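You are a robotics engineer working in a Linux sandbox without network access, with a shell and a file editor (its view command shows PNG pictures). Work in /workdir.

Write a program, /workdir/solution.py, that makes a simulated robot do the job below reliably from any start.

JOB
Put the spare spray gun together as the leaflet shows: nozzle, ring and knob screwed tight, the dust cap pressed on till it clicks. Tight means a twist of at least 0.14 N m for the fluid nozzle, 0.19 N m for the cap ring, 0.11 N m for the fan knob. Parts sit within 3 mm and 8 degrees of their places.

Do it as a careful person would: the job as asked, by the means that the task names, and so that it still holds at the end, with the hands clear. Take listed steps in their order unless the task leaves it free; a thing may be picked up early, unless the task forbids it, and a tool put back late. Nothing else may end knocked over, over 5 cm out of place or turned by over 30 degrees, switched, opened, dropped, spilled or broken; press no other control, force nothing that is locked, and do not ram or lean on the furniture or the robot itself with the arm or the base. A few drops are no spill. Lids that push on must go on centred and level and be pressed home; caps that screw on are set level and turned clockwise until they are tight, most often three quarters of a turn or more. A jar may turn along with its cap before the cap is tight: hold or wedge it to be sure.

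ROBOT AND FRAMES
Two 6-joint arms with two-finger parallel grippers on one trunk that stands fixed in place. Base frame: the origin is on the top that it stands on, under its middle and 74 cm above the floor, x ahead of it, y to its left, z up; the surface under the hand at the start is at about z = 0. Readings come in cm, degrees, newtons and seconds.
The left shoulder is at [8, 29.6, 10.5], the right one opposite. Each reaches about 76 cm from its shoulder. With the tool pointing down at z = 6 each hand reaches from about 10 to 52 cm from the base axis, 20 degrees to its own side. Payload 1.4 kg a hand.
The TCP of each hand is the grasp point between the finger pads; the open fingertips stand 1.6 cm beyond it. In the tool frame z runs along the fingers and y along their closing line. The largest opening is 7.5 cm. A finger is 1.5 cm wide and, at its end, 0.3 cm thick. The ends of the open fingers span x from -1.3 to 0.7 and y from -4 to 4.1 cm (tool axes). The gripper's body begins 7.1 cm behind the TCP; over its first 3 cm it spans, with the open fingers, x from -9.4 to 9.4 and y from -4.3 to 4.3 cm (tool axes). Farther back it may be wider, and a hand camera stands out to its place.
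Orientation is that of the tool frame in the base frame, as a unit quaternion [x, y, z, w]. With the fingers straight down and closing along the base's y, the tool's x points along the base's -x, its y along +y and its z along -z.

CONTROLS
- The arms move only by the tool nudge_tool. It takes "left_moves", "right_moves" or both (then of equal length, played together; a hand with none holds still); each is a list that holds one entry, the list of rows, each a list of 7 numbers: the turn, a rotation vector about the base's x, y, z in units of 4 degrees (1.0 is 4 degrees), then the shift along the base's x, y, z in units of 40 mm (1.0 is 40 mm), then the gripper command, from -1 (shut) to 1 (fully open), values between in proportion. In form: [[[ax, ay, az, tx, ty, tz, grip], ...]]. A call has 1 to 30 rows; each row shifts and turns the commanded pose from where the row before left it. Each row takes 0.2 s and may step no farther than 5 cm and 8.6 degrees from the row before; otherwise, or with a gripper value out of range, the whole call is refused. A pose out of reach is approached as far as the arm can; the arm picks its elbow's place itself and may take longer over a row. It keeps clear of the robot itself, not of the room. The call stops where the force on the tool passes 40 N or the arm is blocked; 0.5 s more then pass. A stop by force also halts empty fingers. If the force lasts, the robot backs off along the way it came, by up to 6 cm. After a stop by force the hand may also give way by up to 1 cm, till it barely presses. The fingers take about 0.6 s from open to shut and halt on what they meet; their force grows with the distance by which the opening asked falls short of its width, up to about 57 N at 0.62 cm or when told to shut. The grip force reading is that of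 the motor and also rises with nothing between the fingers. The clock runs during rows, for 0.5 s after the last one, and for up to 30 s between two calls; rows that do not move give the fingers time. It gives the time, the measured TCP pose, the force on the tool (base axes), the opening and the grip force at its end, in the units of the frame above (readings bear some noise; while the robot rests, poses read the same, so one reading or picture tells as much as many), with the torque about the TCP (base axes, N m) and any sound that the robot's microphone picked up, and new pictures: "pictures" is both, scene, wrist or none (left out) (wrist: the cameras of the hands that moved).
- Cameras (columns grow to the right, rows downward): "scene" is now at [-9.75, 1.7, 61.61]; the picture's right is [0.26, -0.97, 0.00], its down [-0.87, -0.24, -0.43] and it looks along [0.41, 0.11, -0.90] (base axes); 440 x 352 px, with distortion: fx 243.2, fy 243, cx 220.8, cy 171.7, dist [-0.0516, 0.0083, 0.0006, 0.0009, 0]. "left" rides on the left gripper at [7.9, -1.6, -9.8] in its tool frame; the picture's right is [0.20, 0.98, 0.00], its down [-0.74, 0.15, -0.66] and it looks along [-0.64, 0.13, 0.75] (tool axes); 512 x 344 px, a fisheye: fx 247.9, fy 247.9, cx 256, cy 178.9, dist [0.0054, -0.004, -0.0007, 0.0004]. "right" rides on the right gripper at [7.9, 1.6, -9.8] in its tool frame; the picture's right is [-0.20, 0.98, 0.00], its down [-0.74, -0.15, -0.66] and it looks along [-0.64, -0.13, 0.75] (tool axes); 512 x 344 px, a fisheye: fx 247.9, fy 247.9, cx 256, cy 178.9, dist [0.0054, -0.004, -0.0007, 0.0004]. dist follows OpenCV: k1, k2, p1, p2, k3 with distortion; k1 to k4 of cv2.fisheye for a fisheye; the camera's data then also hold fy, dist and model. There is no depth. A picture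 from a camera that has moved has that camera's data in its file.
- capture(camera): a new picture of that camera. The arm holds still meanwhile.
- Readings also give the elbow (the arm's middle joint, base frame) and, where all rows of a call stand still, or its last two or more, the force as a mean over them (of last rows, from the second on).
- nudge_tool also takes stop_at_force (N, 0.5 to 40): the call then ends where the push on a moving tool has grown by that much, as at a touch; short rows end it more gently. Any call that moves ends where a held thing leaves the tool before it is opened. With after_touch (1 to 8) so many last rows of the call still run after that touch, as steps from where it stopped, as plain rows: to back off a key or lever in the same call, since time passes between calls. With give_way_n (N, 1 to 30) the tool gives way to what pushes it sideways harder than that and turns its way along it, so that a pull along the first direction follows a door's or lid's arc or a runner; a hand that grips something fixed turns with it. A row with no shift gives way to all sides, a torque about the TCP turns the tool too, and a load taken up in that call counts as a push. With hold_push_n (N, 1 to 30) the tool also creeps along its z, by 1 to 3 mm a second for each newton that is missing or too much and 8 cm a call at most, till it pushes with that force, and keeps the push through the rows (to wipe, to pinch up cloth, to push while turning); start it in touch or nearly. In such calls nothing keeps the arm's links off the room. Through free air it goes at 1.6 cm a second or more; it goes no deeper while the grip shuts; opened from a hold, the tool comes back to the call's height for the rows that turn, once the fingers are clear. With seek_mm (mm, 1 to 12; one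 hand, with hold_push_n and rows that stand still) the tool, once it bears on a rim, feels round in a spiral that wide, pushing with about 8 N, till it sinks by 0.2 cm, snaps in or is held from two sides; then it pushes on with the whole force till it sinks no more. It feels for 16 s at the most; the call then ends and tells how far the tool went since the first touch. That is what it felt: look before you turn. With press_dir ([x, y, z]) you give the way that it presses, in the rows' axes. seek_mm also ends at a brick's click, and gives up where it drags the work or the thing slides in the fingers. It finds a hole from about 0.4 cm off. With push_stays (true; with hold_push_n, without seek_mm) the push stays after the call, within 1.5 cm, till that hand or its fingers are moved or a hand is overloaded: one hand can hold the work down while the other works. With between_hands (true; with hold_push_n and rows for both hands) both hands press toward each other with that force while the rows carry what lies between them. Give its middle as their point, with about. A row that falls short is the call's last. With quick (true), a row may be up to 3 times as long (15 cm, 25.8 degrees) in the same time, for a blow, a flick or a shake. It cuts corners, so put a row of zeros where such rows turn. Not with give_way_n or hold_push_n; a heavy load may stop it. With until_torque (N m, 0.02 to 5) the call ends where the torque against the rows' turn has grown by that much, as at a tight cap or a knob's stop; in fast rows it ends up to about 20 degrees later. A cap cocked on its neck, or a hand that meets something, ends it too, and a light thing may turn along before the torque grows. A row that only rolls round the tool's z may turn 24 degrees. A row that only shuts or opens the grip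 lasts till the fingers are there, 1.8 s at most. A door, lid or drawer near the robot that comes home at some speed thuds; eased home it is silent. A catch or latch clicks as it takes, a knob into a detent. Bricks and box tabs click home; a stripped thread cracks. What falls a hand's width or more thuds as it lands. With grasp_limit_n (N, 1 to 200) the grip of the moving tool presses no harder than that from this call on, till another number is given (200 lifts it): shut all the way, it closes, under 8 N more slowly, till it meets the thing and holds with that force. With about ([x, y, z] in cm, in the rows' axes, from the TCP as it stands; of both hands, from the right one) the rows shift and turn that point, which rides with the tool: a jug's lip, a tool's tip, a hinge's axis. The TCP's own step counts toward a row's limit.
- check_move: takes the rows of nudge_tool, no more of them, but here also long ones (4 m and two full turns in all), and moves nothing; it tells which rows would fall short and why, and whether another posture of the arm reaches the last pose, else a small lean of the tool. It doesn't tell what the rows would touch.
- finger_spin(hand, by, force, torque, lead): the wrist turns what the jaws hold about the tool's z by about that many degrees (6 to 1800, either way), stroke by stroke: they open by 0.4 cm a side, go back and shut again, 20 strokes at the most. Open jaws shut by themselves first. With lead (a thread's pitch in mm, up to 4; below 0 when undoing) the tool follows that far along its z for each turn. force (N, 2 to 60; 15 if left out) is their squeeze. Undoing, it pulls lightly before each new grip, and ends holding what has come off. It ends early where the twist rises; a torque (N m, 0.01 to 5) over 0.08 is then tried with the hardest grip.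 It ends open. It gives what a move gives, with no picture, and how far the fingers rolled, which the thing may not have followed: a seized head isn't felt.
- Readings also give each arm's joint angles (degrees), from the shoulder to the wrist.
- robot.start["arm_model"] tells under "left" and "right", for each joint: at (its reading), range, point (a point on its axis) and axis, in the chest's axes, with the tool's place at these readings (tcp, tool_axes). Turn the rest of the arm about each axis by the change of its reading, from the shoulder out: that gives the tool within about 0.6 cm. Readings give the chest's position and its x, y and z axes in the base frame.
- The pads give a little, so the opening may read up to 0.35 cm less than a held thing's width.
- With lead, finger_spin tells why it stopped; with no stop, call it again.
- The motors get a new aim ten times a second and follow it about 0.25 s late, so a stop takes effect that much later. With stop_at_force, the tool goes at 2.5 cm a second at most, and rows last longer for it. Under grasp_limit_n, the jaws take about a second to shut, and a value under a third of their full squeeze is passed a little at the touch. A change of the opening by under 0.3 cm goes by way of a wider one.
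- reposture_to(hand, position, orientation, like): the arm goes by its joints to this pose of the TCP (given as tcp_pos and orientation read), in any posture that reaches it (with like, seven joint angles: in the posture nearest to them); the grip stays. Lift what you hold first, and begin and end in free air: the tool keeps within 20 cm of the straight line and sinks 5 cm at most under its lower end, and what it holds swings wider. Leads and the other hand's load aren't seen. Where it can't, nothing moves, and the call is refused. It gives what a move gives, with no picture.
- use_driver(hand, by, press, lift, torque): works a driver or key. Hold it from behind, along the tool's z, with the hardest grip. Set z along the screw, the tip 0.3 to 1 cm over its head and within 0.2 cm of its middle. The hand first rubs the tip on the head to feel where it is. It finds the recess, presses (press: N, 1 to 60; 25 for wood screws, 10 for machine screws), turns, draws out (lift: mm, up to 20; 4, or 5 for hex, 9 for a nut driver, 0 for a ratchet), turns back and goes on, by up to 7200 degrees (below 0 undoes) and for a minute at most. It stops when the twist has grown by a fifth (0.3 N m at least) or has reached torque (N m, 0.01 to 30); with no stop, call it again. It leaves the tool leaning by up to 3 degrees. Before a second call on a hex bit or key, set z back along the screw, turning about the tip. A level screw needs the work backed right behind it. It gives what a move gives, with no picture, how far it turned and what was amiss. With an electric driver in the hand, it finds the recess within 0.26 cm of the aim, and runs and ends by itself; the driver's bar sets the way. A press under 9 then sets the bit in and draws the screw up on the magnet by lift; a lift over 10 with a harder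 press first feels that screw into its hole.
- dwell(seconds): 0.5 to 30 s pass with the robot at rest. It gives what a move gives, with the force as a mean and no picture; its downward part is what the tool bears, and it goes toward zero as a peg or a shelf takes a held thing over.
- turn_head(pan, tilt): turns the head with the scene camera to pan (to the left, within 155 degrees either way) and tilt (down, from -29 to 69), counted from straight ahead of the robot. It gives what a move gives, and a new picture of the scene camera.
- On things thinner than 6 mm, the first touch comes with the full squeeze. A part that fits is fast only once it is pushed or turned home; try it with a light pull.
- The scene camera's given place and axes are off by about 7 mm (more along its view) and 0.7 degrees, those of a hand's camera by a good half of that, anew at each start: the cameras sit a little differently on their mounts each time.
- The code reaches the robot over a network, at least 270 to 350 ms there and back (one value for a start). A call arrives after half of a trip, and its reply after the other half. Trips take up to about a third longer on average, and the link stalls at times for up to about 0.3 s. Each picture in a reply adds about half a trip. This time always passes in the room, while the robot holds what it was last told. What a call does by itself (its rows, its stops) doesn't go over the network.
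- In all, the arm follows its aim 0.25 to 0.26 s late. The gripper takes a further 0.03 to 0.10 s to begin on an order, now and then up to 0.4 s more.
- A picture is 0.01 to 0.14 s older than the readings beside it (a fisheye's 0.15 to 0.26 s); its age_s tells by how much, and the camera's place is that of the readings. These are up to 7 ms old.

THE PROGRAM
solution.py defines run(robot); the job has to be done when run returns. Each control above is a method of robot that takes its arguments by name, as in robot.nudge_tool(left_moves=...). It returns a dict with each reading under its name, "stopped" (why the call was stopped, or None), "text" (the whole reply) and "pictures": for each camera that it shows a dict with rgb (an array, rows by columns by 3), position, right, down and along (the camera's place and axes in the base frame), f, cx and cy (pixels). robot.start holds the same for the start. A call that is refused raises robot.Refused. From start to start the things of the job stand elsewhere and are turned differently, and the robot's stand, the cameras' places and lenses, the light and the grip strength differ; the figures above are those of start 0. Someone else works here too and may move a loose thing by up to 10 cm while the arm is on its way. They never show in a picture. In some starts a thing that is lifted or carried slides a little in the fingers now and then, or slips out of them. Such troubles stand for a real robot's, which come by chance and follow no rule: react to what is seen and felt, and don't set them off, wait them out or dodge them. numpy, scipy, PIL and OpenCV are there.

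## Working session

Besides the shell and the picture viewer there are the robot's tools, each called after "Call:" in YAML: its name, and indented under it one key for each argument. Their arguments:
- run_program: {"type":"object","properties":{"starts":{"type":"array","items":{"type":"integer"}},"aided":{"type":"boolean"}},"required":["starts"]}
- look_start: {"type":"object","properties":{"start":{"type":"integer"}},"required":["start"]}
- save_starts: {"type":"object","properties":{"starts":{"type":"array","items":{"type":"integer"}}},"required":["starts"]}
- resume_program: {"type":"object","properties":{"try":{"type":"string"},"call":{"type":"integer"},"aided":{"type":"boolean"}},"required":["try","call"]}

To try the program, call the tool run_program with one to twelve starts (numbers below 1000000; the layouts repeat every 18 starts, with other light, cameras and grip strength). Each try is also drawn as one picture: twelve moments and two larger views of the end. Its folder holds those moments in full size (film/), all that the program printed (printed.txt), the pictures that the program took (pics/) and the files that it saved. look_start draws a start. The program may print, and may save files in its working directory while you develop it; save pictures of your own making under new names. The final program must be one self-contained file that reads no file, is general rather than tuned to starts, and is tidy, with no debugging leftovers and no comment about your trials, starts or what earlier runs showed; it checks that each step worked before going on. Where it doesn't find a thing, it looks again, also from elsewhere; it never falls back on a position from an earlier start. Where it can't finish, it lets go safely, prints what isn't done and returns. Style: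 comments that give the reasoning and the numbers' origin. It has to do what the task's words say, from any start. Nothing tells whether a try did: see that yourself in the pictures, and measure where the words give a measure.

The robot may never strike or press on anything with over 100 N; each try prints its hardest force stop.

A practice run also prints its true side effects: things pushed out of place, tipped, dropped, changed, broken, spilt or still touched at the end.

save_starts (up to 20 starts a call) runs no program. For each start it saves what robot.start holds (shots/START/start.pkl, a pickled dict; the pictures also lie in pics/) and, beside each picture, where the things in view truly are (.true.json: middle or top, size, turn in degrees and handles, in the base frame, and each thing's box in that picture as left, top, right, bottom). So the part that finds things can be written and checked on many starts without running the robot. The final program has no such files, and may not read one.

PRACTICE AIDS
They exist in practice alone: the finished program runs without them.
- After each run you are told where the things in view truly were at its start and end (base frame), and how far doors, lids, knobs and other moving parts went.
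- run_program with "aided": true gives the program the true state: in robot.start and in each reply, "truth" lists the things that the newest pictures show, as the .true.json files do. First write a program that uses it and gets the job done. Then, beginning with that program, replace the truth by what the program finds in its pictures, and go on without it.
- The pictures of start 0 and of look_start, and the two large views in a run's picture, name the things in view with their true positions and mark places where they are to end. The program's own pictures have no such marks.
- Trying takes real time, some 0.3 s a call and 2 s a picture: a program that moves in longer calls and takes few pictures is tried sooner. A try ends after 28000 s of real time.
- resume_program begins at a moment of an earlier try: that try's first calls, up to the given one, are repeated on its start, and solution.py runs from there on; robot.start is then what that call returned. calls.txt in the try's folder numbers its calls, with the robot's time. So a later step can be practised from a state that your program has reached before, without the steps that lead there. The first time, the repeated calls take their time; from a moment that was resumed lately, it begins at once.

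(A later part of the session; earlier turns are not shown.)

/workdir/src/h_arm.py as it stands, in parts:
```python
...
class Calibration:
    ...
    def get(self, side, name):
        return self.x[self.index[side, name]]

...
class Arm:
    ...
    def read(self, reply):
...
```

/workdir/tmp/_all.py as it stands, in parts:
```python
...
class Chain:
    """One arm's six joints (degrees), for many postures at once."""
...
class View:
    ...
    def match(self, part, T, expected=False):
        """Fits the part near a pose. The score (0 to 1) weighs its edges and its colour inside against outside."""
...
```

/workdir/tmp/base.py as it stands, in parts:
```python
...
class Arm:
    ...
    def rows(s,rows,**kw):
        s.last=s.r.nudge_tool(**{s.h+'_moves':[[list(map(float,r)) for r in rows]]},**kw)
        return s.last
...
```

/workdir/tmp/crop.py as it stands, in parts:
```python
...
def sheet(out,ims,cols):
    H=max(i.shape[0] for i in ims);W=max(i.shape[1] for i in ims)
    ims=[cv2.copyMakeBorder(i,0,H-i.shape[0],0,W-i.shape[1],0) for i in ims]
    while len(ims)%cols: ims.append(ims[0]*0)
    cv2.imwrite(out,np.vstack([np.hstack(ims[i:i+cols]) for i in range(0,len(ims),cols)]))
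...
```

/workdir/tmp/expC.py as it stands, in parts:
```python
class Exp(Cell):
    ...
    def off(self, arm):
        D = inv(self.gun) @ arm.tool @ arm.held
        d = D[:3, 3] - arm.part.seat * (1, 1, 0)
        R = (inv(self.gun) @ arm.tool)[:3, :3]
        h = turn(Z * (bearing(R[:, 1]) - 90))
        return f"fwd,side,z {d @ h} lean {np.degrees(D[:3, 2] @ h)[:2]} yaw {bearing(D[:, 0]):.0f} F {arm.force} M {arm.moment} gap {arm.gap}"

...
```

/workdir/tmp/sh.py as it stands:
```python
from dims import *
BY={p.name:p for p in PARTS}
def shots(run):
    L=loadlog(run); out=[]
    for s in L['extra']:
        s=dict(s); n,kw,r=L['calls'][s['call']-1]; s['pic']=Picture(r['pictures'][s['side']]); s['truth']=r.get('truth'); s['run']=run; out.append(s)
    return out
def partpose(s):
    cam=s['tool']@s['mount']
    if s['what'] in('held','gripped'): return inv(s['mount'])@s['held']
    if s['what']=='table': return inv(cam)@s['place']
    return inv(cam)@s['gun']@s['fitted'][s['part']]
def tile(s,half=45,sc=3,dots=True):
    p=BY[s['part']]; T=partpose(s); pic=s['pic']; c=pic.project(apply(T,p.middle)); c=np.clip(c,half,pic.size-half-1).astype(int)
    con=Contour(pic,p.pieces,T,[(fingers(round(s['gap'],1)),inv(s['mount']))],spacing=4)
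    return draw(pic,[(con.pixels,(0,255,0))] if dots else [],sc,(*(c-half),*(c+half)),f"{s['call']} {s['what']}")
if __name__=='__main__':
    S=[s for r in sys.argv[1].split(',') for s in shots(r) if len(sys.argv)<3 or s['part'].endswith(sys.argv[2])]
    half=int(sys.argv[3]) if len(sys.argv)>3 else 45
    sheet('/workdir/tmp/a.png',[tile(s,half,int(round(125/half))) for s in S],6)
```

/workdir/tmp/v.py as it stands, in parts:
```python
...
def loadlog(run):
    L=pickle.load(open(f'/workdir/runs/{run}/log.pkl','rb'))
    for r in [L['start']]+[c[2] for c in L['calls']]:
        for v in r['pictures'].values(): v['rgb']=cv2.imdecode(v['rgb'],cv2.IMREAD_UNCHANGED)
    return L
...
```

```bash
cd /workdir; cat > tmp/r1.py <<'E'
import re,sys
for s in sys.argv[1].split(','):
    print('=====',s); cur=None; out=[]
    for l in open(f'/workdir/runs/011_start{s}/dbg.txt'):
        m=re.match(r'\[(\d+)\] ([a-z ]+) (left|right) (.*)',l)
        if m:
            if out: print(' '.join(out)); out=[]
            print(l.strip()); cur=m[2]; continue
        m=re.search(r'turn (\d+) lag (\S+) .*z \[(.*?)\].*M \[(.*?)\] gap \S+ \S+ (.*)',l)
        if m:
            mz=float(m[4].split()[2]); last=(int(m[1]),mz,float(m[2]))
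            if mz>0.125 or m[5]!='{}': out.append(f'({m[1]}:M{mz:.2f},lag{m[2]}{m[5] if m[5]!="{}" else ""})')
            turned=True; continue
        m=re.search(r'truth .*?\], \[(\S+), \S+\], (\S+), (\d+)',l)
        if m and globals().get('turned'):
            out.append(f'{last[0]}:z{m[1]}/{m[2][:-2]}'); turned=False
        if 'Blocked' in l or 'sound' in l: print(l[:200].strip())
    print(' '.join(out))
E
python tmp/r1.py 7,1,11 | cut -c1-900
```

```text
===== 7
[13] air baffle left 20 -38 -52 [ -7. -97.] t 32.8
[52] nozzle seal left 20 -22 -52 [ -2. -97.] t 87.8
[88] fluid nozzle left 25 -44 -52 [   3. -102.] t 138.9
80:z16.7/-116 144:z16.7/-179 206:z16.6/119 266:z16.6/59 327:z16.6/-1 388:z16.6/-61 448:z16.6/-121 508:z16.6/179 568:z16.5/119 628:z16.5/59 688:z16.5/-1 (736:M0.14,lag0.2) 749:z16.5/-61 809:z16.5/-121 870:z16.5/179 930:z16.4/119 991:z16.4/59 1051:z16.4/-1 (1083:M0.14,lag0.7) (1111:M0.20,lag0.4) 1111:z16.4/-60 (1127:M0.20,lag1.4) (1143:M0.13,lag0.8) (1159:M0.19,lag1.2) (1172:M0.19,lag1.4) 1172:z16.4/-118 (1188:M0.24,lag1.6) (1204:M0.24,lag1.7) (1220:M0.18,lag1.8) (1233:M0.23,lag1.9) 1233:z16.4/-175 (1249:M0.24,lag1.6) (1265:M0.30,lag1.8) 1295:z16.4/174 (1311:M0.41,lag2.1) (1327:M0.29,lag1.9) 1355:z16.4/174
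[362] air cap right 25 -9 59 [99. 19.] t 568.8
[401] cap ring left 30 -79 -52 [  -2. -102.] t 545.3
80:z14.5/85 160:z14.4/6 240:z14.4/-73 (320:M0.13,lag0.5) 320:z14.4/-153 400:z14.3/128 (480:M0.15,lag0.8) 480:z14.3/49 (528:M0.14,lag0.3) 560:z14.3/-31 (592:M0.13,lag0.3) 640:z14.2/-111 (672:M0.13,lag0.1) (704:M0.13,lag0.1) 720:z14.2/169 (752:M0.13,lag0.3) 800:z14.2/90 880:z14.1/11 (928:M0.14,lag0.4) 960:z14.1/-69 (1008:M0.13,lag0.1) (1024:M0.13,lag0.7) 1040:z14.1/-148 (1072:M0.23,lag1.1) (1088:M0.25,lag0.8) (1104:M0.66,lag3.5) 1104:z14.0/164
[584] dust cap left 25 -75 -52 [-12. -87.] t 919.8
[630] fan knob right 35 -5 68 [128.   3.] t 630.8
[632] fan knob right 35 11 68 [128.   3.] t 990.4
raise Blocked(f"the {self.side} arm was stopped: {stopped}")
<run_path>.Blocked: the right arm was stopped: stopped in row 4 (right hand): the held thing left the tool; the commanded pose is now the measured one
105:z12.6/85 215:z12.6/-25 325:z12.5/-134 435:z12.5/117 545:z12.5/5 (655:M0.13,lag0.3) 655:z12.4/-103 765:z12.4/148 875:z12.4/38 985:z12.3/-71 1095:z12.3/180 1205:z12.3/70 (1315:M0.13,lag0.1) 1315:z12.2/-38 (1363:M0.15,lag0.0) 1425:z12.2/-148 1535:z12.2/102 1645:z12.2/-4 1755:z12.1/-115 1865:z12.1/136 1975:z12.1/28 2085:z12.0/-83 (2165:M0.14,lag0.6) (2181:M0.20,lag0.7) (2195:M0.22,lag0.8) 2195:z12.0/-172 (2211:M0.29,lag0.9) (2227:M0.17,lag0.5) (2243:M0.35,lag1.2) (2275:M0.26,lag1.1) (2305:M0.21,lag1.4) 2305:z12.0/-172 (2321:M0.20,lag1.0) (2353:M0.23,lag1.6) (2369:M0.14,lag0.9)
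===== 1
[13] air baffle left 20 0 -41 [ 19. -96.] t 34.2
2369:z1.8/-59
[52] nozzle seal left 20 -11 -41 [  19. -101.] t 86.1
[90] fluid nozzle left 20 48 -41 [ 14. -96.] t 137.2
90:z16.7/4 150:z16.7/-56 211:z16.6/-116 271:z16.6/-176 331:z16.6/125 392:z16.6/64 451:z16.6/4 512:z16.6/-56 572:z16.5/-116 632:z16.5/-176 692:z16.5/124 752:z16.5/64 812:z16.5/4 872:z16.5/-56 932:z16.4/-116 992:z16.4/-176 1053:z16.4/124 1113:z16.4/65 (1129:M0.22,lag1.1) (1145:M0.40,lag1.7) (1161:M0.31,lag1.1) (1173:M0.15,lag0.5) 1173:z16.4/38 (1205:M0.31,lag2.1) (1221:M0.29,lag1.6) (1234:M0.18,lag1.2) 1234:z16.4/37 (1266:M0.30,lag1.6) (1282:M0.29,lag1.8) (1295:M0.14,lag0.7) 1295:z16.4/36 (1327:M0.29,lag1.4) (1343:M0.31,lag1.6) (1356:M0.21,lag1.3) 1356:z16.4/35
[360] air cap left 30 -68 -41 [  19. -101.] t 533.8
[406] cap ring right 40 109 108 [108.   8.] t 611.4
(16:M0.16,lag-0.6) (32:M0.14,lag-1.3) (64:M0.14,lag-1.8) 80:z14.5/-112 160:z14.4/170 240:z14.4/91 320:z14.4/10 400:z14.3/-71 480:z14.3/-151 560:z14.3/129 640:z14.2/49 (704:M0.14,lag0.4) 720:z14.2/-30 800:z14.2/-110 880:z14.1/170 960:z14.1/90 (1008:M0.13,lag-0.4) 1040:z14.1/10 (1072:M0.36,lag1.3) (1088:M0.52,lag2.0) (1104:M0.65,lag2.1) 1104:z14.0/-29
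[609] dust cap left 25 -82 -41 [  4. -86.] t 589.5
[658] fan knob left 10 -11 -74 [ -39. -114.] t 998.4
raise Blocked(f"the {self.side} arm was stopped: {stopped}")
<run_path>.Blocked: the left arm was stopped: stopped in row 4 (left hand): the held thing left the tool; the commanded pose is now the measured one

===== 11
[13] air baffle left 20 -34 -54 [   6. -109.] t 33.3
[51] nozzle seal left 20 -38 -54 [   6. -114.] t 84.0
[90] fluid nozzle left 20 -73 -54 [   1. -109.] t 136.0
raise Blocked(f"the {self.side} arm was stopped: {stopped}")
<run_path>.Blocked: the left arm was stopped: stopped in row 4 (left hand): the held thing left the tool; the commanded pose is now the measured one
90:z16.7/-9 150:z16.6/-69 210:z16.6/-129 271:z16.6/171 330:z16.6/111 391:z16.6/52 451:z16.6/-8 512:z16.5/-69 571:z16.5/-128 632:z16.5/171 692:z16.5/111 752:z16.5/51 812:z16.5/-9 872:z16.4/-69 932:z16.4/-129 992:z16.4/171 1052:z16.4/112 (1068:M0.13,lag0.2) (1100:M0.24,lag1.6) (1113:M0.25,lag1.2) 1113:z16.4/64
```

```bash
cd /workdir; python tmp/r1.py 9,4 | cut -c1-800; g(){ sed -n "/\] $2 \(left\|right\)/,/\] $3 \(left\|right\)/p" runs/011_start$1/dbg.txt | sed -e 's/fwd,side,z//; s/  */ /g; s/{}//g; s/\[ /[/g' | cut -c1-170; }; g 4 "air cap" "dust cap" | head -70
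```

```text
===== 9
[13] air baffle left 20 -26 -52 [  -2. -102.] t 32.1
[56] nozzle seal left 20 -14 -52 [  -2. -102.] t 89.3
[92] fluid nozzle left 25 -33 -52 [   3. -107.] t 138.4
90:z16.7/-66 150:z16.6/-126 211:z16.6/174 271:z16.6/114 331:z16.6/54 391:z16.6/-6 451:z16.6/-66 512:z16.6/-126 572:z16.5/174 633:z16.5/114 692:z16.5/54 753:z16.5/-6 813:z16.5/-66 873:z16.5/-126 934:z16.4/174 994:z16.4/114 1055:z16.4/55 (1071:M0.19,lag1.1) (1087:M0.16,lag0.9) (1103:M0.37,lag2.1) (1116:M0.16,lag1.5) 1116:z16.4/23 (1164:M0.35,lag2.1) (1177:M0.23,lag1.0) 1177:z16.4/23 (1209:M0.22,lag0.3) (1225:M0.46,lag1.8) (1238:M0.29,lag1.5) 1238:z16.4/23 (1286:M0.42,lag1.8) (1299:M0.22,lag1.1) 1299:z16.4/23 (1347:M0.33,lag1.7) (1361:M0.25,lag1.4) 1361:z16.4/23
[361] air cap right 25 72 54 [99. 19.] t 547.8
[400] cap ring right 35 -42 54 [114.   4.] t 603.8
90:z14.5/150 185:z14.4/57 280:z14.4/-37 375:z14.3/-132 470:z14.3/133 (486:M0.14,lag0.1) 565:z14.3/38 660:z14.2/-57 755:z14.2/-151 (850:M0.13,lag0.5) 850:z14.1/117 (914:M0.13,lag0.6) 945:z14.1/23 1040:z14.1/-71 (1072:M0.27,lag1.0) (1088:M0.41,lag1.7) (1104:M0.38,lag0.8) (1120:M0.51,lag2.2) (1135:M0.31,lag1.4) 1135:z14.0/-120 (1151:M0.57,lag2.7) 1151:z14.0/-120
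[590] dust cap right 25 69 59 [89. 29.] t 909.3
[634] fan knob right 30 19 79 [134.  34.] t 965.3
80:z12.6/-119 160:z12.6/159 240:z12.5/79 320:z12.5/0 400:z12.5/-82 480:z12.5/-162 560:z12.5/120 640:z12.4/38 720:z12.4/-41 800:z12.4/-120 880:z12.4/159 960:z12.3/78 1040:z12.3/3 1120:z12.3/-79 1200:z12.3/-159 1280:z12.3/122 1360:z12.2/37 1440:z12.2/36 1520:z12.2/36 1600:z12.2/36 1680:z12.2/36 1760:z12.2/36
===== 4
[13] air baffle left 20 22 -47 [   8. -102.] t 34.8
[53] nozzle seal left 20 -12 -47 [   8. -102.] t 91.7
[93] fluid nozzle left 20 -35 -47 [  3. -97.] t 148.5
80:z17.2/2 140:z16.4/-55 201:z16.5/-117 261:z16.4/-172 321:z16.5/125 382:z16.8/60 441:z16.7/1 502:z16.5/-57 562:z16.4/-116 622:z16.4/-171 682:z16.5/126 742:z16.5/62 802:z16.5/4 863:z16.5/-56 923:z16.4/-117 983:z16.5/-173 1043:z16.4/127 1104:z16.5/62 1164:z16.5/7 1224:z16.5/-55 1284:z16.5/-116 1344:z16.4/-172
[371] air cap left 20 -73 -53 [ -3. -88.] t 562.9
[406] cap ring left 25 -67 -53 [  2. -93.] t 613.5
75:z17.7/159 155:z15.8/147 235:z15.6/99 315:z16.0/80 395:z14.3/51 (443:M0.13,lag0.6) (475:M0.17,lag0.6) 475:z14.5/-31 (491:M1.95,lag9.3) 491:z14.5/-31
[522] dust cap left 40 -123 -48 [  12. -108.] t 791.8
[580] fan knob right 40 15 73 [118.  38.] t 886.9
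60:z12.6/-80 124:z12.6/-145 188:z12.6/151 252:z12.5/90 316:z12.5/27 380:z12.5/-35 444:z12.5/-97 508:z12.5/-161 572:z12.5/135 636:z12.4/70 700:z12.4/5 764:z12.4/-58 828:z12.4/-121 892:z12.4/-121 956:z12.4/-121 1020:z12.4/-121 1084:z12.4/-121 1148:z12.4/-121 1212:z12.4/-121 1276:z12.4/-121 1340:z12.4/-121 1404:z12.4/-122
[371] air cap left 20 -73 -53 [-3. -88.] t 562.9
[373] look 2.8 score 1.0 at [12.1 -0.25 -0.05] moved [0.17 -0.17 -0.05] yaw 72 F [0.1 -2.4 0.8]
[375] look 0 score 0.97 at [12.16 -0.22 -0.02] moved [-0.01 0.06 0.03] yaw 72 F [0.4 0.4 0.9]
[379] look None score 0.99 at [12.16 -0.15 0.04] moved [-0.07 0.02 0.06] yaw 72 F [-0.3 0.6 -1.2]
[379] truth air cap ([12.6, 0.4, 1.8], [0.0, 3.6], 71.0, 0, )
[381] gap 2.97 17.1 F [-0.2 0.6 -0.1] tool err [0.06 -0.25 0.09]
[385] load support 0.94 104 change [0.02 -0.04 0.05 0.41 -0.25 -0.62] gap 2.97
[385] truth air cap ([12.7, 0.7, 6.8], [5.0, 8.6], 71.0, 1, )
[387] gun (0.94, 240) change [0.05 0.05 -0.01 0.02 0.01 0.14]
[387] load support 0.97 104 change [-0. -0.01 -0.01 0.21 0.09 -0.73] gap 2.97
[387] off [-0.1 -0. 20.99] lean [-0.42 -0.09] yaw 89 F [-1.5 1.1 0.4] M [-0.01 -0.01 -0.01] gap 2.97
[389] gun (0.96, 270) change [0.02 0.01 0.02 -0.03 -0.02 0.06]
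[389] load support 0.96 104 change [-0.01 -0. -0.01 0.13 -0. 0.19] gap 2.97
[389] off [-0.08 -0.04 18.81] lean [0.61 0.25] yaw 90 F [2.4 -1.2 1. ] M [0.02 0. -0.03] gap 2.97
[393] settled [-0.06 0.02 19.03] lean [0.08 -0.08] yaw 90 F [0.5 0. 0.7] M [0. -0.02 -0.03] gap 2.97
[395] gun (0.97, 285) change [-0.04 -0.02 -0.01 -0. 0.04 -0.07]
[395] load support 0.97 103 change [0. 0. 0. 0.23 -0.16 -0.02] gap 2.97
[395] off [-0.1 -0.13 17.8 ] lean [-0.07 0.07] yaw 90 F [0.2 -0.3 0.2] M [0.02 -0.04 -0.02] gap 2.97
[399] settled [-0.06 -0.03 17.76] lean [0.03 0.06] yaw 90 F [0.1 1. 2.8] M [-0.02 -0.01 -0.02] gap 2.97
[400] down 17.30 [-0.08 -0.07 17.73] lean [-0.44 -0.35] yaw 90 F [1.8 0.2 5.3] M [0.02 -0.03 -0.03] gap 2.97 
[401] down 17.00 [-0.07 0.05 17.66] lean [-0.78 -0.28] yaw 90 F [-0.5 -1. 7.9] M [0.11 0.02 -0.04] gap 2.97 
[401] ['chest position: [-0.01, 0.0, 10.5]', 'chest axes: [[1.0, 0.0, 0.0001], [0.0, 1.0, 0.0], [-0.0001, 0.0, 1.0]]', 'head pan, tilt: [12.3, 66.3]']
[402] gun (0.97, 291) change [0.08 0.07 -0.02 0.05 -0.03 0.18]
[402] load support 0.97 105 change [0.03 0.02 0.02 0.56 -0.8 -0.37] gap 2.97
[402] off [-0.13 -0.07 17.7 ] lean [0.17 -0.23] yaw 90 F [-0.5 -1. 7.9] M [0.11 0.02 -0.04] gap 2.97
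[402] truth air cap ([30.3, 4.1, 19.5], [17.7, 21.3], 90.0, 1, )
[404] truth air cap ([30.2, 4.2, 18.7], [16.8, 20.7], 92.0, 4, )
[406] truth air cap ([30.2, 4.2, 18.7], [16.8, 20.7], 92.0, 4, )
[406] cap ring left 25 -67 -53 [2. -93.] t 613.5
[408] look 2.8 score 0.99 at [25.49 -17.15 0.01] moved [-0.09 -0.31 0.01] yaw 0 F [-1.9 4.3 -0.7]
[410] look 0 score 0.99 at [25.43 -17.12 0.05] moved [-0.06 -0.04 0.05] yaw 0 F [1.2 -0.8 0.8]
[415] look None score 0.9 at [25.43 -17.1 0.17] moved [-0.02 0.01 0.12] yaw 0 F [2.2 -5.1 0.9]
[415] truth cap ring ([25.8, -16.6, 1.4], [0.0, 2.8], 174.0, 0, )
[417] gap 4.73 21.8 F [1. -2.8 -0.1] tool err [-0.08 0.15 -0.71]
[421] load support 0.97 144 change [0.04 0.02 -0.02 0.13 0.25 0.01] gap 4.73
[421] truth cap ring ([25.7, -16.5, 6.3], [4.9, 7.7], 174.0, 0, )
[423] gun (0.94, 260) change [0.05 0.03 0.01 0. -0.05 0.08]
[423] load support 0.92 144 change [0. -0. -0. 0.05 0.05 0.01] gap 4.73
[423] off [-0.25 0.32 21.57] lean [0.21 -0.07] yaw 82 F [0.5 -1.4 -0.1] M [-0.05 -0.04 -0.03] gap 4.73
[425] gun (0.94, 290) change [0.03 0.03 0.02 -0.01 -0.04 0.07]
[425] load support 0.95 145 change [-0.01 0.05 0.02 0.04 0.09 0.01] gap 4.73
[425] off [-0.25 -0.02 20.17] lean [0.16 0.4 ] yaw 83 F [3.2 -3.3 3.5] M [0.04 0.04 0. ] gap 4.73
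[429] settled [-0.1 0.1 20.14] lean [-0.16 0.12] yaw 82 F [1.4 -1.3 -0.5] M [0.04 -0.01 0. ] gap 4.73
[431] gun (0.94, 331) change [-0.04 -0.07 -0.04 -0.07 0.08 -0.08]
[431] load support 0.92 145 change [-0.01 0.02 0.01 0.15 0.04 0.01] gap 4.73
[431] off [-0.03 0.43 17.8 ] lean [-2.33 1.26] yaw 83 F [-0.4 0.1 11.2] M [0.1 0.15 0.04] gap 4.73
[435] settled [-0.23 -0.1 13.34] lean [2.77 -1.93] yaw 83 F [2.7 -0.1 6.6] M [-0.05 0.05 0.03] gap 4.31
[436] down 15.20 [-0.07 -0.3 14.41] lean [1.28 -0.04] yaw 82 F [1.2 -0.7 -0.1] M [0.12 0.01 0.02] gap 4.31 
[437] down 14.90 [-0.11 -0.29 14.32] lean [1.17 0.15] yaw 82 F [1.3 -1.9 1. ] M [0.13 -0.01 0.03] gap 4.31 
[438] down 14.60 [-0.08 -0.28 13.89] lean [1.18 0.06] yaw 82 F [2.9 -0.6 2.1] M [0.03 0.06 0. ] gap 4.31 
[439] down 14.30 [-0.1 -0.3 13.6] lean [1.06 0.28] yaw 82 F [3.1 -0.7 2.3] M [0.06 0.03 0.02] gap 4.31 
[440] down 14.00 [-0.09 -0.28 13.55] lean [0.78 0.2 ] yaw 82 F [3.2 0.2 1.6] M [-0.01 0.16 -0.05] gap 4.31 
[441] down 13.70 [-0.07 -0.3 13.52] lean [0.56 0.41] yaw 82 F [1.2 -1.4 2.6] M [0.1 0.01 0.05] gap 4.33 
[442] gun (0.93, 341) change [-0.06 -0.03 0.04 -0.12 0.01 -0.07]
[442] load support 0.54 61 change [0. 0. -0. -0. 0. 0.] gap 4.33
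[442] off [-0.05 -0.3 13.46] lean [0.62 0.33] yaw 82 F [1.2 -1.4 2.6] M [0.1 0.01 0.05] gap 4.33
[442] truth cap ring ([29.7, 3.9, 19.4], [17.9, 21.0], -127.0, 2, )
[443] turn 16 lag -0.2 [-0.02 -0.34 13.33] lean [-0.04 1.04] yaw 66 F [0.6 -1.3 5.5] M [0.13 0.03 0.07] gap 4.33 23.2 
[444] turn 32 lag -0.6 [0.16 -0.37 13.28] lean [-0.71 1.06] yaw 50 F [3.1 -1.1 6.5] M [0.1 0.03 0.03] gap 4.31 23.0 
[445] turn 48 lag -0.2 [0.38 -0.2 13.21] lean [-0.82 0.83] yaw 34 F [-2.4 3.2 0.4] M [-0.03 -0.04 0.09] gap 4.31 23.5 
[446] turn 64 lag 0.0 [0.57 -0.06 13.19] lean [-1.79 0.21] yaw 18 F [-2. 3.2 0.1] M [-0.03 0. 0.05] gap 4.31 22.9 
[447] turn 75 lag 0.3 [0.62 0.19 13.21] lean [-1.61 -0.31] yaw 8 F [-2. 3. 0.7] M [0.01 0. 0.05] gap 4.31 23.1 
[448] truth cap ring ([30.7, 4.4, 19.2], [17.7, 20.8], 159.0, 3, )
[454] truth cap ring ([29.3, 4.0, 18.5], [15.6, 21.5], -128.0, 35, )
[455] regrip [-0.04 0.17 13.43] lean [0.2 -0.35] yaw 87 F [-1.1 0.5 0.1] M [-0.01 0.05 0.02] gap 4.22
[456] turn 91 lag 0.5 [0.19 0.09 13.28] lean [-0.48 -0.24] yaw 72 F [2.4 -3.9 3.3] M [0.05 0.01 0.04] gap 4.22 22.1 
[457] turn 107 lag 0.2 [0.21 0.12 13.26] lean [-0.84 -0.3 ] yaw 56 F [0.4 -3.1 2.1] M [0.07 0.06 0.09] gap 4.22 21.7 
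[458] turn 123 lag -0.0 [0.25 -0.08 13.2 ] lean [-0.86 0.23] yaw 39 F [0.7 -2.9 1.7] M [0.02 -0.03 0.04] gap 4.22 22.1 
[459] turn 139 lag 0.2 [0.19 0.08 13.22] lean [-0.63 -0.29] yaw 24 F [-1.8 -0.1 0. ] M [0.02 -0.07 0.06] gap 4.22 22.2 
[460] turn 155 lag 0.2 [0.13 0.07 13.22] lean [-0.62 -0.38] yaw 8 F [-3.4 1.1 -0.4] M [0.01 -0.05 0. ] gap 4.22 21.4 
```

```bash
cd /workdir; cat > tmp/r2.py <<'E'
from v import *
def trace(run,a,b):
    L=loadlog(run); ch={s:Chain(L['start'],s) for s in('left','right')}
    prev={}
    for i,(n,kw,r) in enumerate(L['calls'][:b],1):
        if n!='nudge_tool':
            if i>=a: print(i,n)
            continue
        s='left' if 'left_moves' in kw else 'right'; rows=np.array(kw[s+'_moves'][0])
        p=np.array(r[s+'_tcp_pos']); q=np.array(r[s+'_joint angles'])[[0,1,3,4,5,6]]
        if i>=a: print(i,s[0],len(rows),'cmd',rows[:,3:6].sum(0)*4,'got',p-prev[s][0],'dq',q-prev[s][1],'F',r[s+'_ft_force'],'gap',r[s+'_finger_gap'],r['stopped'] or '')
        prev[s]=p,q
    print(q)
if __name__=='__main__': trace(sys.argv[1],int(sys.argv[2]),int(sys.argv[3]))
E
python tmp/r2.py 011_start4 407 421; sed -n "/\] fluid nozzle \(left\|right\)/,/turn 80/p" runs/011_start4/dbg.txt | sed -e 's/fwd,side,z//; s/  */ /g; s/{}//g; s/\[ /[/g' | cut -c1-170
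```

```text
407 l 14 cmd [ -5.25 -21.1  -16.16] got [ -5.17 -20.99 -15.77] dq [ 20.8  26.7  -1.7 -27.8   2.4   7.5] F [-1.9, 4.3, -0.7] gap 7.37 
408 capture
409 l 4 cmd [-0.52  0.01 -2.19] got [-0.33 -0.29 -2.18] dq [ 0.4 -0.1  5.2 -5.5 -0.3  0.4] F [1.2, -0.8, 0.8] gap 7.37 
410 capture
411 l 4 cmd [ 0.32  0.41 -3.26] got [ 0.04  0.28 -3.28] dq [-0.1 -0.2  8.  -8.2  0.2  0. ] F [1.8, -2.9, 1.3] gap 7.37 
412 l 2 cmd [ 0.11 -0.11  0.15] got [ 0.12  0.06 -0.1 ] dq [-0.3  0.7 -1.1  1.1 -0.3 -0.1] F [-1.9, 4.5, -0.6] gap 7.37 
413 l 2 cmd [-0.09 -0.23  0.99] got [ 0.   -0.15  0.23] dq [ 0.2  0.  -0.5  0.2  0.3  0. ] F [-0.6, 1.8, -0.6] gap 7.37 
414 l 2 cmd [-0.43  0.03 -0.24] got [-0.2   0.15 -0.34] dq [ 0.1 -0.1  0.9 -0.4 -0.1  0.1] F [2.2, -5.1, 0.9] gap 7.37 
415 capture
416 l 1 cmd [0. 0. 0.] got [-0.01 -0.01 -0.1 ] dq [ 0.  -0.1  0.3 -0.3 -0.1  0. ] F [0.9, -2.9, 0.0] gap 4.73 
417 l 2 cmd [0. 0. 0.] got [0.   0.   0.01] dq [0. 0. 0. 0. 0. 0.] F [1.0, -2.8, -0.1] gap 4.73 
418 capture
419 l 4 cmd [0.22 0.   1.48] got [0.11 0.11 1.07] dq [-0.2 -0.2 -2.2  2.7  0.  -0.1] F [0.6, -0.2, -1.2] gap 4.73 
420 l 4 cmd [0.35 0.37 3.87] got [0.1  0.24 3.84] dq [-0.2 -1.  -7.1  8.1 -0.1 -0.1] F [-0.2, 1.2, -2.5] gap 4.73 
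421 capture
[67.7 39.4 63.3 51.1 90.4 -2. ]
[93] fluid nozzle left 20 -35 -47 [3. -97.] t 148.5
[95] look 2.8 score 0.78 at [40.62 20.76 0.13] moved [-0.07 0.17 0.13] yaw 36 F [1.5 -0.9 1.6]
[97] look 0 score 0.84 at [40.51 20.98 0.27] moved [-0.24 0.05 0.14] yaw 38 F [-1.1 -0.3 1.1]
[99] look None score 0.7 at [41.01 20.34 -0.19] moved [0.81 0. -0.46] yaw 32 F [0.8 -0.4 2. ]
[99] truth fluid nozzle ([40.9, 20.9, 1.1], [0.0, 2.2], 35.0, 0, )
[101] gap 1.85 22.8 F [0. 0.3 0.5] tool err [-0.52 0.6 0.23]
[105] load support 0.88 67 change [0.07 0.47 0.26 1.08 0.07 -0.04] gap 1.85
[105] truth fluid nozzle ([40.8, 21.2, 5.5], [4.4, 6.7], 37.0, 1, )
[107] gun (0.89, 300) change [0.05 0.1 0.03 0.06 -0.02 0.11]
[107] load support 0.93 72 change [-0.01 0.15 0.1 0.45 -0.03 -0. ] gap 1.85
[107] off [-0.28 -0.3 20.56] lean [0.36 0.14] yaw 82 F [2.2 0.3 -1.2] M [-0.03 0.05 -0.01] gap 1.85
[109] gun (0.96, 327) change [0.05 0.07 0.01 0.08 -0.04 0.09]
[109] load support 0.96 74 change [-0.01 0.04 0.02 0.08 0.07 0.04] gap 1.85
[109] off [-0.16 0.09 18.85] lean [-0.06 0.2 ] yaw 83 F [1.5 -4.1 1.5] M [0.03 0.06 0.03] gap 1.85
[113] settled [0.05 -0.07 18.7 ] lean [-0.12 0.18] yaw 82 F [1.2 -1.7 2. ] M [-0.02 0.05 0. ] gap 1.85
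[115] gun (0.94, 339) change [0.02 0.03 0.03 -0.02 -0.04 0.05]
[115] load support 0.95 75 change [-0.01 0.07 0.04 0.19 0.08 0.03] gap 1.85
[115] off [-0.21 0.02 17.51] lean [0.61 -0.35] yaw 82 F [1.6 -2.6 1.4] M [-0.01 0.05 -0.01] gap 1.85
[117] settled [-0.01 0.01 17.64] lean [-0.11 0.15] yaw 82 F [-0.6 3.3 -2.9] M [-0.02 0. 0. ] gap 1.85
[118] down 17.20 [0.04 -0.07 17.4 ] lean [-0.17 0.22] yaw 82 F [1.9 0.1 0.5] M [-0.01 0.06 0.02] gap 1.85 
[119] down 16.90 [0.03 -0.05 17.28] lean [-0.08 0.11] yaw 82 F [3.2 -1.3 3.3] M [0.02 0.11 -0.01] gap 1.85 
[120] down 16.60 [0.03 -0.06 17.27] lean [-0.67 0.41] yaw 82 F [1.6 -2.1 4.8] M [0.04 0.09 -0.01] gap 1.85 
[120] ['chest position: [-0.01, 0.0, 10.5]', 'chest axes: [[1.0, 0.0, 0.0], [0.0, 1.0, 0.0], [0.0, 0.0, 1.0]]', 'head pan, tilt: [12.3, 66.3]']
[121] gun (0.96, 344) change [0.01 0.03 -0.02 0.06 0.01 0.03]
[121] load support 0.93 74 change [-0.01 0.02 0.01 -0.06 0.08 0.03] gap 1.85
[121] off [0.02 -0.06 17.32] lean [-0.77 0.54] yaw 82 F [1.6 -2.1 4.8] M [0.04 0.09 -0.01] gap 1.85
[121] truth fluid nozzle ([30.6, 3.9, 18.3], [17.2, 19.5], 82.0, 2, )
[122] turn 16 lag 0.5 [0.21 -0.04 17.35] lean [-0.47 0.09] yaw 67 F [1.7 -4.4 3.5] M [0.06 -0.02 0.04] gap 1.85 23.2 
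[123] turn 32 lag 0.2 [0.3 0.03 17.36] lean [-0.55 -0.12] yaw 51 F [1.6 -2.6 2.9] M [0.06 0.02 0.07] gap 1.85 22.9 
[124] turn 48 lag 0.7 [0.3 0.15 17.33] lean [-0.57 -0.32] yaw 35 F [-2.5 2.5 -2.5] M [-0.03 -0.06 0.08] gap 1.85 22.8 
[125] turn 64 lag 0.5 [0.18 0.14 17.35] lean [-0.46 -0.33] yaw 19 F [-2.8 1.9 -2.3] M [-0.03 -0.01 0.04] gap 1.85 22.6 
[126] turn 80 lag 0.4 [0.06 0.24 17.32] lean [-0.4 -0.89] yaw 3 F [-5.6 3.7 -4. ] M [0. -0.02 0.1 ] gap 1.85 22.7 
```

```bash
cd /workdir; g(){ sed -n "/\] $2 \(left\|right\)/,/\] $3 \(left\|right\)/p" runs/011_start$1/dbg.txt | sed -e 's/fwd,side,z//; s/  */ /g; s/{}//g; s/\[ /[/g' | cut -c1-170; }; g 1 "fan knob" "xx" | head -12;  python tmp/r2.py 011_start1 664 680; python - <<'E'
import sys; sys.path.insert(0,'tmp')
from sh import *
S=[s for s in shots('011_start1') if s['part']=='fan knob']
ims=[tile(s,75,2) for s in S]
S=[s for s in shots('011_start9') if s['part']=='fan knob']
ims+=[tile(s,75,2) for s in S[6:11:2]+S[38:47:2]]
sheet('/workdir/tmp/a.png',ims,6)
for s in (9,4,7,1,11):
    t=open(f'runs/011_start{s}/dbg.txt').read()
    import re
    print(s,[m for m in re.findall(r'load support (\S+) \d+ change \[(.*?)\]',t) if np.abs(np.array(m[1].split(),float)[:3]).max()>0.2 or np.abs(np.array(m[1].split(),float)[3:]).max()>3])
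E
```

```text
[658] fan knob left 10 -11 -74 [-39. -114.] t 998.4
[660] look 2.8 score 0.98 at [44.43 22.84 -0.13] moved [-0.72 0.31 -0.13] yaw 0 F [-1.6 0.1 -0.4]
[662] look 0 score 1.0 at [44.31 22.83 0.12] moved [-0.12 -0.03 0.25] yaw 0 F [-1.8 -1.7 -0.7]
[667] look None score 0.79 at [44.27 22.8 0.15] moved [-0.03 -0.04 0.03] yaw 0 F [-3.2 1.1 0. ]
[667] truth fan knob ([44.7, 22.4, 1.1], [0.0, 2.2], -168.0, 0, )
[669] gap 2.27 21.7 F [-3.1 0.2 -0.1] tool err [0.21 -0.09 0.09]
[672] Traceback (most recent call last):
 File "solution.py", line 1583, in run
 experiment(cell, robot)
 ~~~~~~~~~~^^^^^^^^^^^^^
 File "solution.py", line 1610, in experiment
 if cell.pick(arm, part, heading, pitch, force):
664 l 2 cmd [-0.   -0.33 -0.4 ] got [ 0.03 -0.2  -0.56] dq [ 0.1  0.3  1.  -1.4 -0.5  0. ] F [0.2, 0.0, 0.9] gap 4.98 
665 l 2 cmd [0.29 0.18 0.5 ] got [0.03 0.1  0.09] dq [ 0.1  0.  -0.3  0.3  0.4 -0.2] F [-3.9, 0.7, -0.1] gap 4.98 
666 l 2 cmd [-0.04 -0.14  0.07] got [ 0.05 -0.05  0.14] dq [-0.1  0.2 -0.6  0.5 -0.3  0.3] F [-3.2, 1.1, 0.0] gap 4.98 
667 capture
668 l 1 cmd [0. 0. 0.] got [ 0.12 -0.03  0.05] dq [ 0.   0.2 -0.5  0.3  0.   0.3] F [-3.6, 0.5, 0.0] gap 2.29 
669 l 2 cmd [0. 0. 0.] got [0. 0. 0.] dq [0. 0. 0. 0. 0. 0.] F [-3.1, 0.2, -0.1] gap 2.27 
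670 capture
671 l 5 cmd [0.26 0.03 1.83] got [-0.09 -0.01  0.73] dq [-0.1 -0.1 -1.5  2.1 -0.1  0. ] F [-0.5, -0.3, -2.4] gap 2.27 
672 l 4 cmd [-0.07  0.27  3.53] got [0.03 0.08 3.54] dq [-0.1 -0.7 -7.1  8.5  0.  -0.1] F [-1.1, 0.7, 1.1] gap 0.0 stopped in row 4 (left hand): the held thing left the tool; the commanded pose is now the measured one
[10.9 28.8 80.2 61.6 89.1 -0.8]
9 [('0.93', ' 0.01  0.21  0.07 -0.85 -0.02 -0.01')]
4 [('0.89', '-0.02  0.25  0.07 -2.26  0.03  0.02'), ('0.88', ' 0.07  0.47  0.26  1.08  0.07 -0.04'), ('0.98', ' 0.02  0.04  0.01  3.67 -0.07  0.03')]
7 [('0.87', '-0.03  0.1   0.07 -3.7  -0.02  0.01'), ('0.83', '0.05 0.57 0.24 1.1  0.01 0.  ')]
1 [('0.89', '-0.02  0.26  0.12 -1.06  0.19 -0.01'), ('0.91', '-0.03  0.12 -0.31 -1.73  0.02  0.02'), ('0.75', '-0.22 -0.25 -0.18  3.99 -3.7   3.93')]
11 []
```

```bash
cd /workdir; g(){ sed -n "/\] $2 \(left\|right\)/,/\] $3 \(left\|right\)/p" runs/011_start$1/dbg.txt | sed -e 's/fwd,side,z//; s/  */ /g; s/{}//g; s/\[ /[/g' | cut -c1-190; }; for s in 7 9 1; do g $s "dust cap" "fan knob" | grep -E "down|truth" | tail -n 16 | cut -c1-130;  g $s "air cap" "cap ring" | grep -E "down|truth" | tail -n 7| cut -c1-130; done; python - <<'E'
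import sys; sys.path.insert(0,'tmp')
from v import *
import re,collections
lines=collections.Counter(re.sub(r'[-\d.]+','#',l)[:200] for s in (7,9,1,4) for n,kw,r in loadlog(f'011_start{s}')['calls'] for l in r['text'].split('\n'))
for l,c in lines.items():
    if not re.match(r'(left|right)_',l): print(c,l)
E
```

```text
[612] down 18.10 [-0.03 0.02 18.04] lean [0.21 -0.04] yaw 39 F [1.5 -2.2 1.6] M [0.05 0. 0.03] gap 3.54 
[613] down 17.80 [-0.02 0.03 17.78] lean [0.1 -0.03] yaw 39 F [0.6 -0.9 0.6] M [0. -0.01 0. ] gap 3.54 
[614] down 17.50 [-0.02 0.04 17.48] lean [0.13 -0.08] yaw 39 F [2.2 -1.9 2. ] M [0.05 0.05 0.04] gap 3.54 
[615] down 17.20 [-0.09 -0.05 17.29] lean [0.21 -0.01] yaw 39 F [1.8 -1.7 2.2] M [0.07 -0.02 -0.04] gap 3.54 
[616] down 16.90 [0.04 -0.02 17.08] lean [-0.05 0.04] yaw 39 F [1.7 -3.9 3.8] M [0.07 0. 0.04] gap 3.54 
[617] down 16.60 [0.05 -0.02 17.07] lean [-0.54 0.09] yaw 39 F [1. -2.8 4.3] M [0.06 0. 0.07] gap 3.54 
[618] down 16.30 [0.07 -0.01 17.03] lean [-1.01 -0.07] yaw 39 F [0.8 -0.3 6.8] M [0.06 0.07 -0.04] gap 3.54 
[619] down 16.00 [0.07 -0.02 16.99] lean [-1.19 -0.1 ] yaw 39 F [0.2 -0.9 8.6] M [0.1 0.03 0.05] gap 3.54 
[620] down 15.70 [0.1 0.01 16.98] lean [-1.73 -0.12] yaw 39 F [-0.7 0.4 8.8] M [0.07 0.01 -0.04] gap 3.54 
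[621] down 15.40 [0.05 0. 16.9 ] lean [-1.78 -0.1 ] yaw 39 F [0.6 -0.1 10.9] M [0.36 -0.01 -0.06] gap 3.54 {'heard': 'snap'}
[622] down 15.10 [0.07 0.01 16.89] lean [-2.15 -0.1 ] yaw 39 F [-0.4 -0.4 12.2] M [0.32 -0.11 -0.04] gap 3.54 
[623] down 14.80 [0.11 0.01 16.88] lean [-2.95 -0.13] yaw 39 F [-0.7 0.9 11.8] M [0.33 -0.04 0. ] gap 3.54 
[624] down 14.50 [0.14 -0.04 16.88] lean [-3.45 -0.17] yaw 39 F [-1.9 2.8 13. ] M [0.27 -0.03 0.01] gap 3.54 
[625] truth dust cap ([25.5, 4.0, 18.6], [16.8, 20.3], 26.0, 1, )
[627] truth dust cap ([25.5, 4.0, 18.6], [16.9, 20.3], 26.0, 0, )
[629] truth dust cap ([25.5, 4.0, 18.6], [16.9, 20.3], 26.0, 0, )
[392] down 16.40 [-0.09 -0.02 16.16] lean [0.58 0.35] yaw 90 F [2.3 2.6 2.1] M [-0.02 0.03 0. ] gap 2.97 
[393] down 16.10 [-0.09 -0.03 16.09] lean [0.29 0.21] yaw 90 F [-0.4 -0.4 0. ] M [-0.07 0. 0.01] gap 2.97 
[394] down 15.80 [-0.07 0.01 16.08] lean [-0.13 -0.19] yaw 90 F [1.3 2.7 4.4] M [-0.09 0.03 0.04] gap 2.97 
[395] down 15.50 [-0.04 0. 16.07] lean [-0.46 -0.36] yaw 90 F [-0.4 2.6 4.9] M [-0.07 0.08 -0.02] gap 2.97 
[396] truth air cap ([25.5, 4.0, 17.8], [16.0, 19.7], -87.0, 1, )
[398] truth air cap ([25.5, 4.0, 17.8], [16.0, 19.7], -87.0, 1, )
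[400] truth air cap ([25.5, 4.0, 17.8], [16.0, 19.7], -87.0, 1, )
[617] down 18.10 [0.06 -0. 18.45] lean [-0.87 0.08] yaw 150 F [-0.2 -0.4 -0.2] M [0.06 0.02 0.04] gap 3.6 
[618] down 17.80 [0.05 0.06 18.37] lean [-0.95 -0.15] yaw 149 F [-0.2 1.6 6.5] M [-0.02 0.01 0.03] gap 3.6 
[619] down 17.50 [-0.09 -0.01 17.35] lean [0.38 0.02] yaw 149 F [-0.3 0.5 1.2] M [-0.05 0.04 0. ] gap 3.6 
[620] down 17.20 [-0.07 0.12 17.12] lean [0.08 -0.27] yaw 150 F [0.7 3.6 2.3] M [-0.05 0.01 -0.06] gap 3.6 
[621] down 16.90 [-0.01 0.08 17.08] lean [-0.33 -0.25] yaw 149 F [1.3 2.3 4.1] M [-0.02 0.02 0.05] gap 3.6 
[622] down 16.60 [0.01 0.04 17.04] lean [-0.65 -0.14] yaw 149 F [0.5 2.2 4.6] M [-0.07 0.06 -0.01] gap 3.6 
[623] down 16.30 [0. 0.08 16.99] lean [-0.78 -0.23] yaw 149 F [-0.4 0.2 5.3] M [-0.08 -0.02 -0.02] gap 3.6 
[624] down 16.00 [0.01 0.07 16.99] lean [-1.07 -0.21] yaw 149 F [-0.5 1.9 7.5] M [-0.05 -0.02 -0.02] gap 3.6 
[625] down 15.70 [0.02 0.08 16.98] lean [-1.41 -0.23] yaw 149 F [0.4 2.2 7.8] M [-0.08 0.03 -0.03] gap 3.6 
[626] down 15.40 [0.04 0.06 16.97] lean [-1.86 -0.18] yaw 149 F [0.1 1.4 10.9] M [-0.14 0.05 -0.02] gap 3.6 
[627] down 15.10 [-0. 0.11 16.89] lean [-2.15 -0.32] yaw 149 F [-1. 0.3 9.7] M [-0.28 0.18 0. ] gap 3.6 {'heard': 'snap'}
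[628] down 14.80 [0.04 0.09 16.87] lean [-2.8 -0.24] yaw 150 F [-1.2 -1.6 10.6] M [-0.14 0.12 -0.04] gap 3.6 
[629] down 14.50 [0.03 0.13 16.85] lean [-2.83 -0.16] yaw 150 F [-0.4 -1. 12.8] M [-0.15 0.15 0.05] gap 3.6 
[630] truth dust cap ([25.5, 4.0, 18.6], [16.8, 20.3], 117.0, 0, )
[632] truth dust cap ([25.5, 4.0, 18.6], [16.9, 20.3], 117.0, 0, )
[634] truth dust cap ([25.5, 4.0, 18.6], [16.9, 20.3], 117.0, 0, )
[392] down 16.40 [-0.03 -0.05 16.13] lean [0.25 0.04] yaw 90 F [-0.9 -0.6 -1.3] M [0.01 0.01 0.01] gap 2.97 
[393] down 16.10 [0. 0.01 16.07] lean [-0.35 -0.2 ] yaw 90 F [-2.1 -3.5 -3.7] M [0.07 -0.06 0.05] gap 2.97 
[394] down 15.80 [0.01 0.01 16.05] lean [-0.46 0.01] yaw 90 F [1. 1.9 5.3] M [-0.01 0.04 -0.02] gap 2.97 
[395] down 15.50 [0.02 -0.01 16.04] lean [-1.07 -0.03] yaw 90 F [-1.6 -0.8 2.4] M [-0.08 0.02 -0.06] gap 2.97 
[396] truth air cap ([25.5, 4.0, 17.8], [16.0, 19.7], 90.0, 1, )
[398] truth air cap ([25.5, 4.0, 17.8], [16.0, 19.7], 90.0, 1, )
[400] truth air cap ([25.5, 4.0, 17.8], [16.0, 19.7], 90.0, 1, )
[641] down 18.10 [0.05 -0. 17.88] lean [-0.11 -0.09] yaw 49 F [1.6 -0.8 2.7] M [0.04 0.04 -0.01] gap 3.58 
[642] down 17.80 [-0.06 0.03 17.48] lean [0.41 -0.02] yaw 49 F [-0.7 1.1 -0.7] M [-0.02 0. -0.01] gap 3.58 
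[643] down 17.50 [0.03 0.03 17.46] lean [-0.04 -0.01] yaw 49 F [2.1 -1.9 2.6] M [0.04 -0.01 0. ] gap 3.58 
[644] down 17.20 [0.02 0. 17.19] lean [-0. -0.] yaw 49 F [1.8 -0.8 3.5] M [0.02 0.06 -0.01] gap 3.58 
[645] down 16.90 [0.04 0. 17.07] lean [-0.4 -0.05] yaw 49 F [2.2 -1.4 2.8] M [0.02 0.07 0.03] gap 3.58 
[646] down 16.60 [0.06 -0. 17.01] lean [-1.13 0.01] yaw 49 F [0. 1. 4.1] M [0.05 0.06 -0.04] gap 3.58 
[647] down 16.30 [0.07 0. 16.99] lean [-1.34 -0.05] yaw 49 F [-0.6 0.4 5.6] M [0.09 0.07 0.1 ] gap 3.58 
[648] down 16.00 [0.07 -0.02 16.98] lean [-1.78 -0.07] yaw 49 F [0.5 0.5 8. ] M [0.15 0.13 0. ] gap 3.58 
[649] down 15.70 [0.08 0. 16.96] lean [-2.15 -0.13] yaw 49 F [-1.5 1.4 9. ] M [0.11 0.13 0.04] gap 3.58 
[650] down 15.40 [0.1 0.03 16.94] lean [-2.52 -0.13] yaw 49 F [-2.1 0.3 10.6] M [0.11 0.12 0.01] gap 3.58 
[651] down 15.10 [0.07 -0.02 16.84] lean [-2.9 0. ] yaw 49 F [-1.8 -0.2 10.9] M [0.29 0.18 0.03] gap 3.58 {'heard': 'snap'}
[652] down 14.80 [0.11 -0.01 16.83] lean [-3.37 -0.03] yaw 49 F [-1.4 1. 12.8] M [0.32 0.12 0.04] gap 3.58 
[653] down 14.50 [0.12 -0.02 16.81] lean [-3.86 0. ] yaw 49 F [-1.8 1.5 13.9] M [0.24 0.11 0.01] gap 3.57 
[654] truth dust cap ([30.5, 9.0, 18.6], [16.9, 20.3], -169.0, 0, )
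[656] truth dust cap ([30.5, 9.0, 18.6], [16.9, 20.3], -169.0, 0, )
[658] truth dust cap ([30.5, 9.0, 18.6], [16.9, 20.3], -169.0, 0, )
[387] down 16.70 [0.11 -0.01 16.78] lean [-0.28 -0.02] yaw 90 F [1.9 -0.8 2.7] M [0.05 0.04 -0.03] gap 2.9 
[388] down 16.40 [0.15 0.06 16.45] lean [-0.49 -0.07] yaw 90 F [2.4 -1. 2.3] M [-0.01 0.06 -0.02] gap 2.9 
[389] down 16.10 [0.2 -0. 16.41] lean [-0.82 -0.01] yaw 90 F [0.6 -0.3 3. ] M [0.07 0.04 0.01] gap 2.9 
[390] down 15.80 [0.26 -0.01 16.37] lean [-0.98 -0.03] yaw 90 F [1.3 -0.4 6.3] M [0.07 0.1 0.05] gap 2.9 
[391] truth air cap ([30.4, 9.1, 18.1], [15.9, 20.3], -90.0, 11, )
[393] truth air cap ([30.4, 9.1, 18.1], [15.9, 20.3], -90.0, 11, )
[395] truth air cap ([30.4, 9.1, 18.1], [15.9, 20.3], -90.0, 11, )
2684 time_s: #
1180 right joints allow a turn about the tool's z of: [#, #]
2684 chest position: [#, #, #]
2684 chest axes: [[#, #, #], [#, #, #], [#, #, #]]
2684 head pan, tilt: [#, #]
1504 left joints allow a turn about the tool's z of: [#, #]
739 taken
3 heard: snap
2 stopped in row # (right hand): the held thing left the tool; the commanded pose is now the measured one
1 right hand out of reach, approached as far as the arm can: row # (row #: the arm can't take that pose from this posture; short by # cm and # degrees)
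1 stopped in row # (left hand): the held thing left the tool; the commanded pose is now the measured one
```

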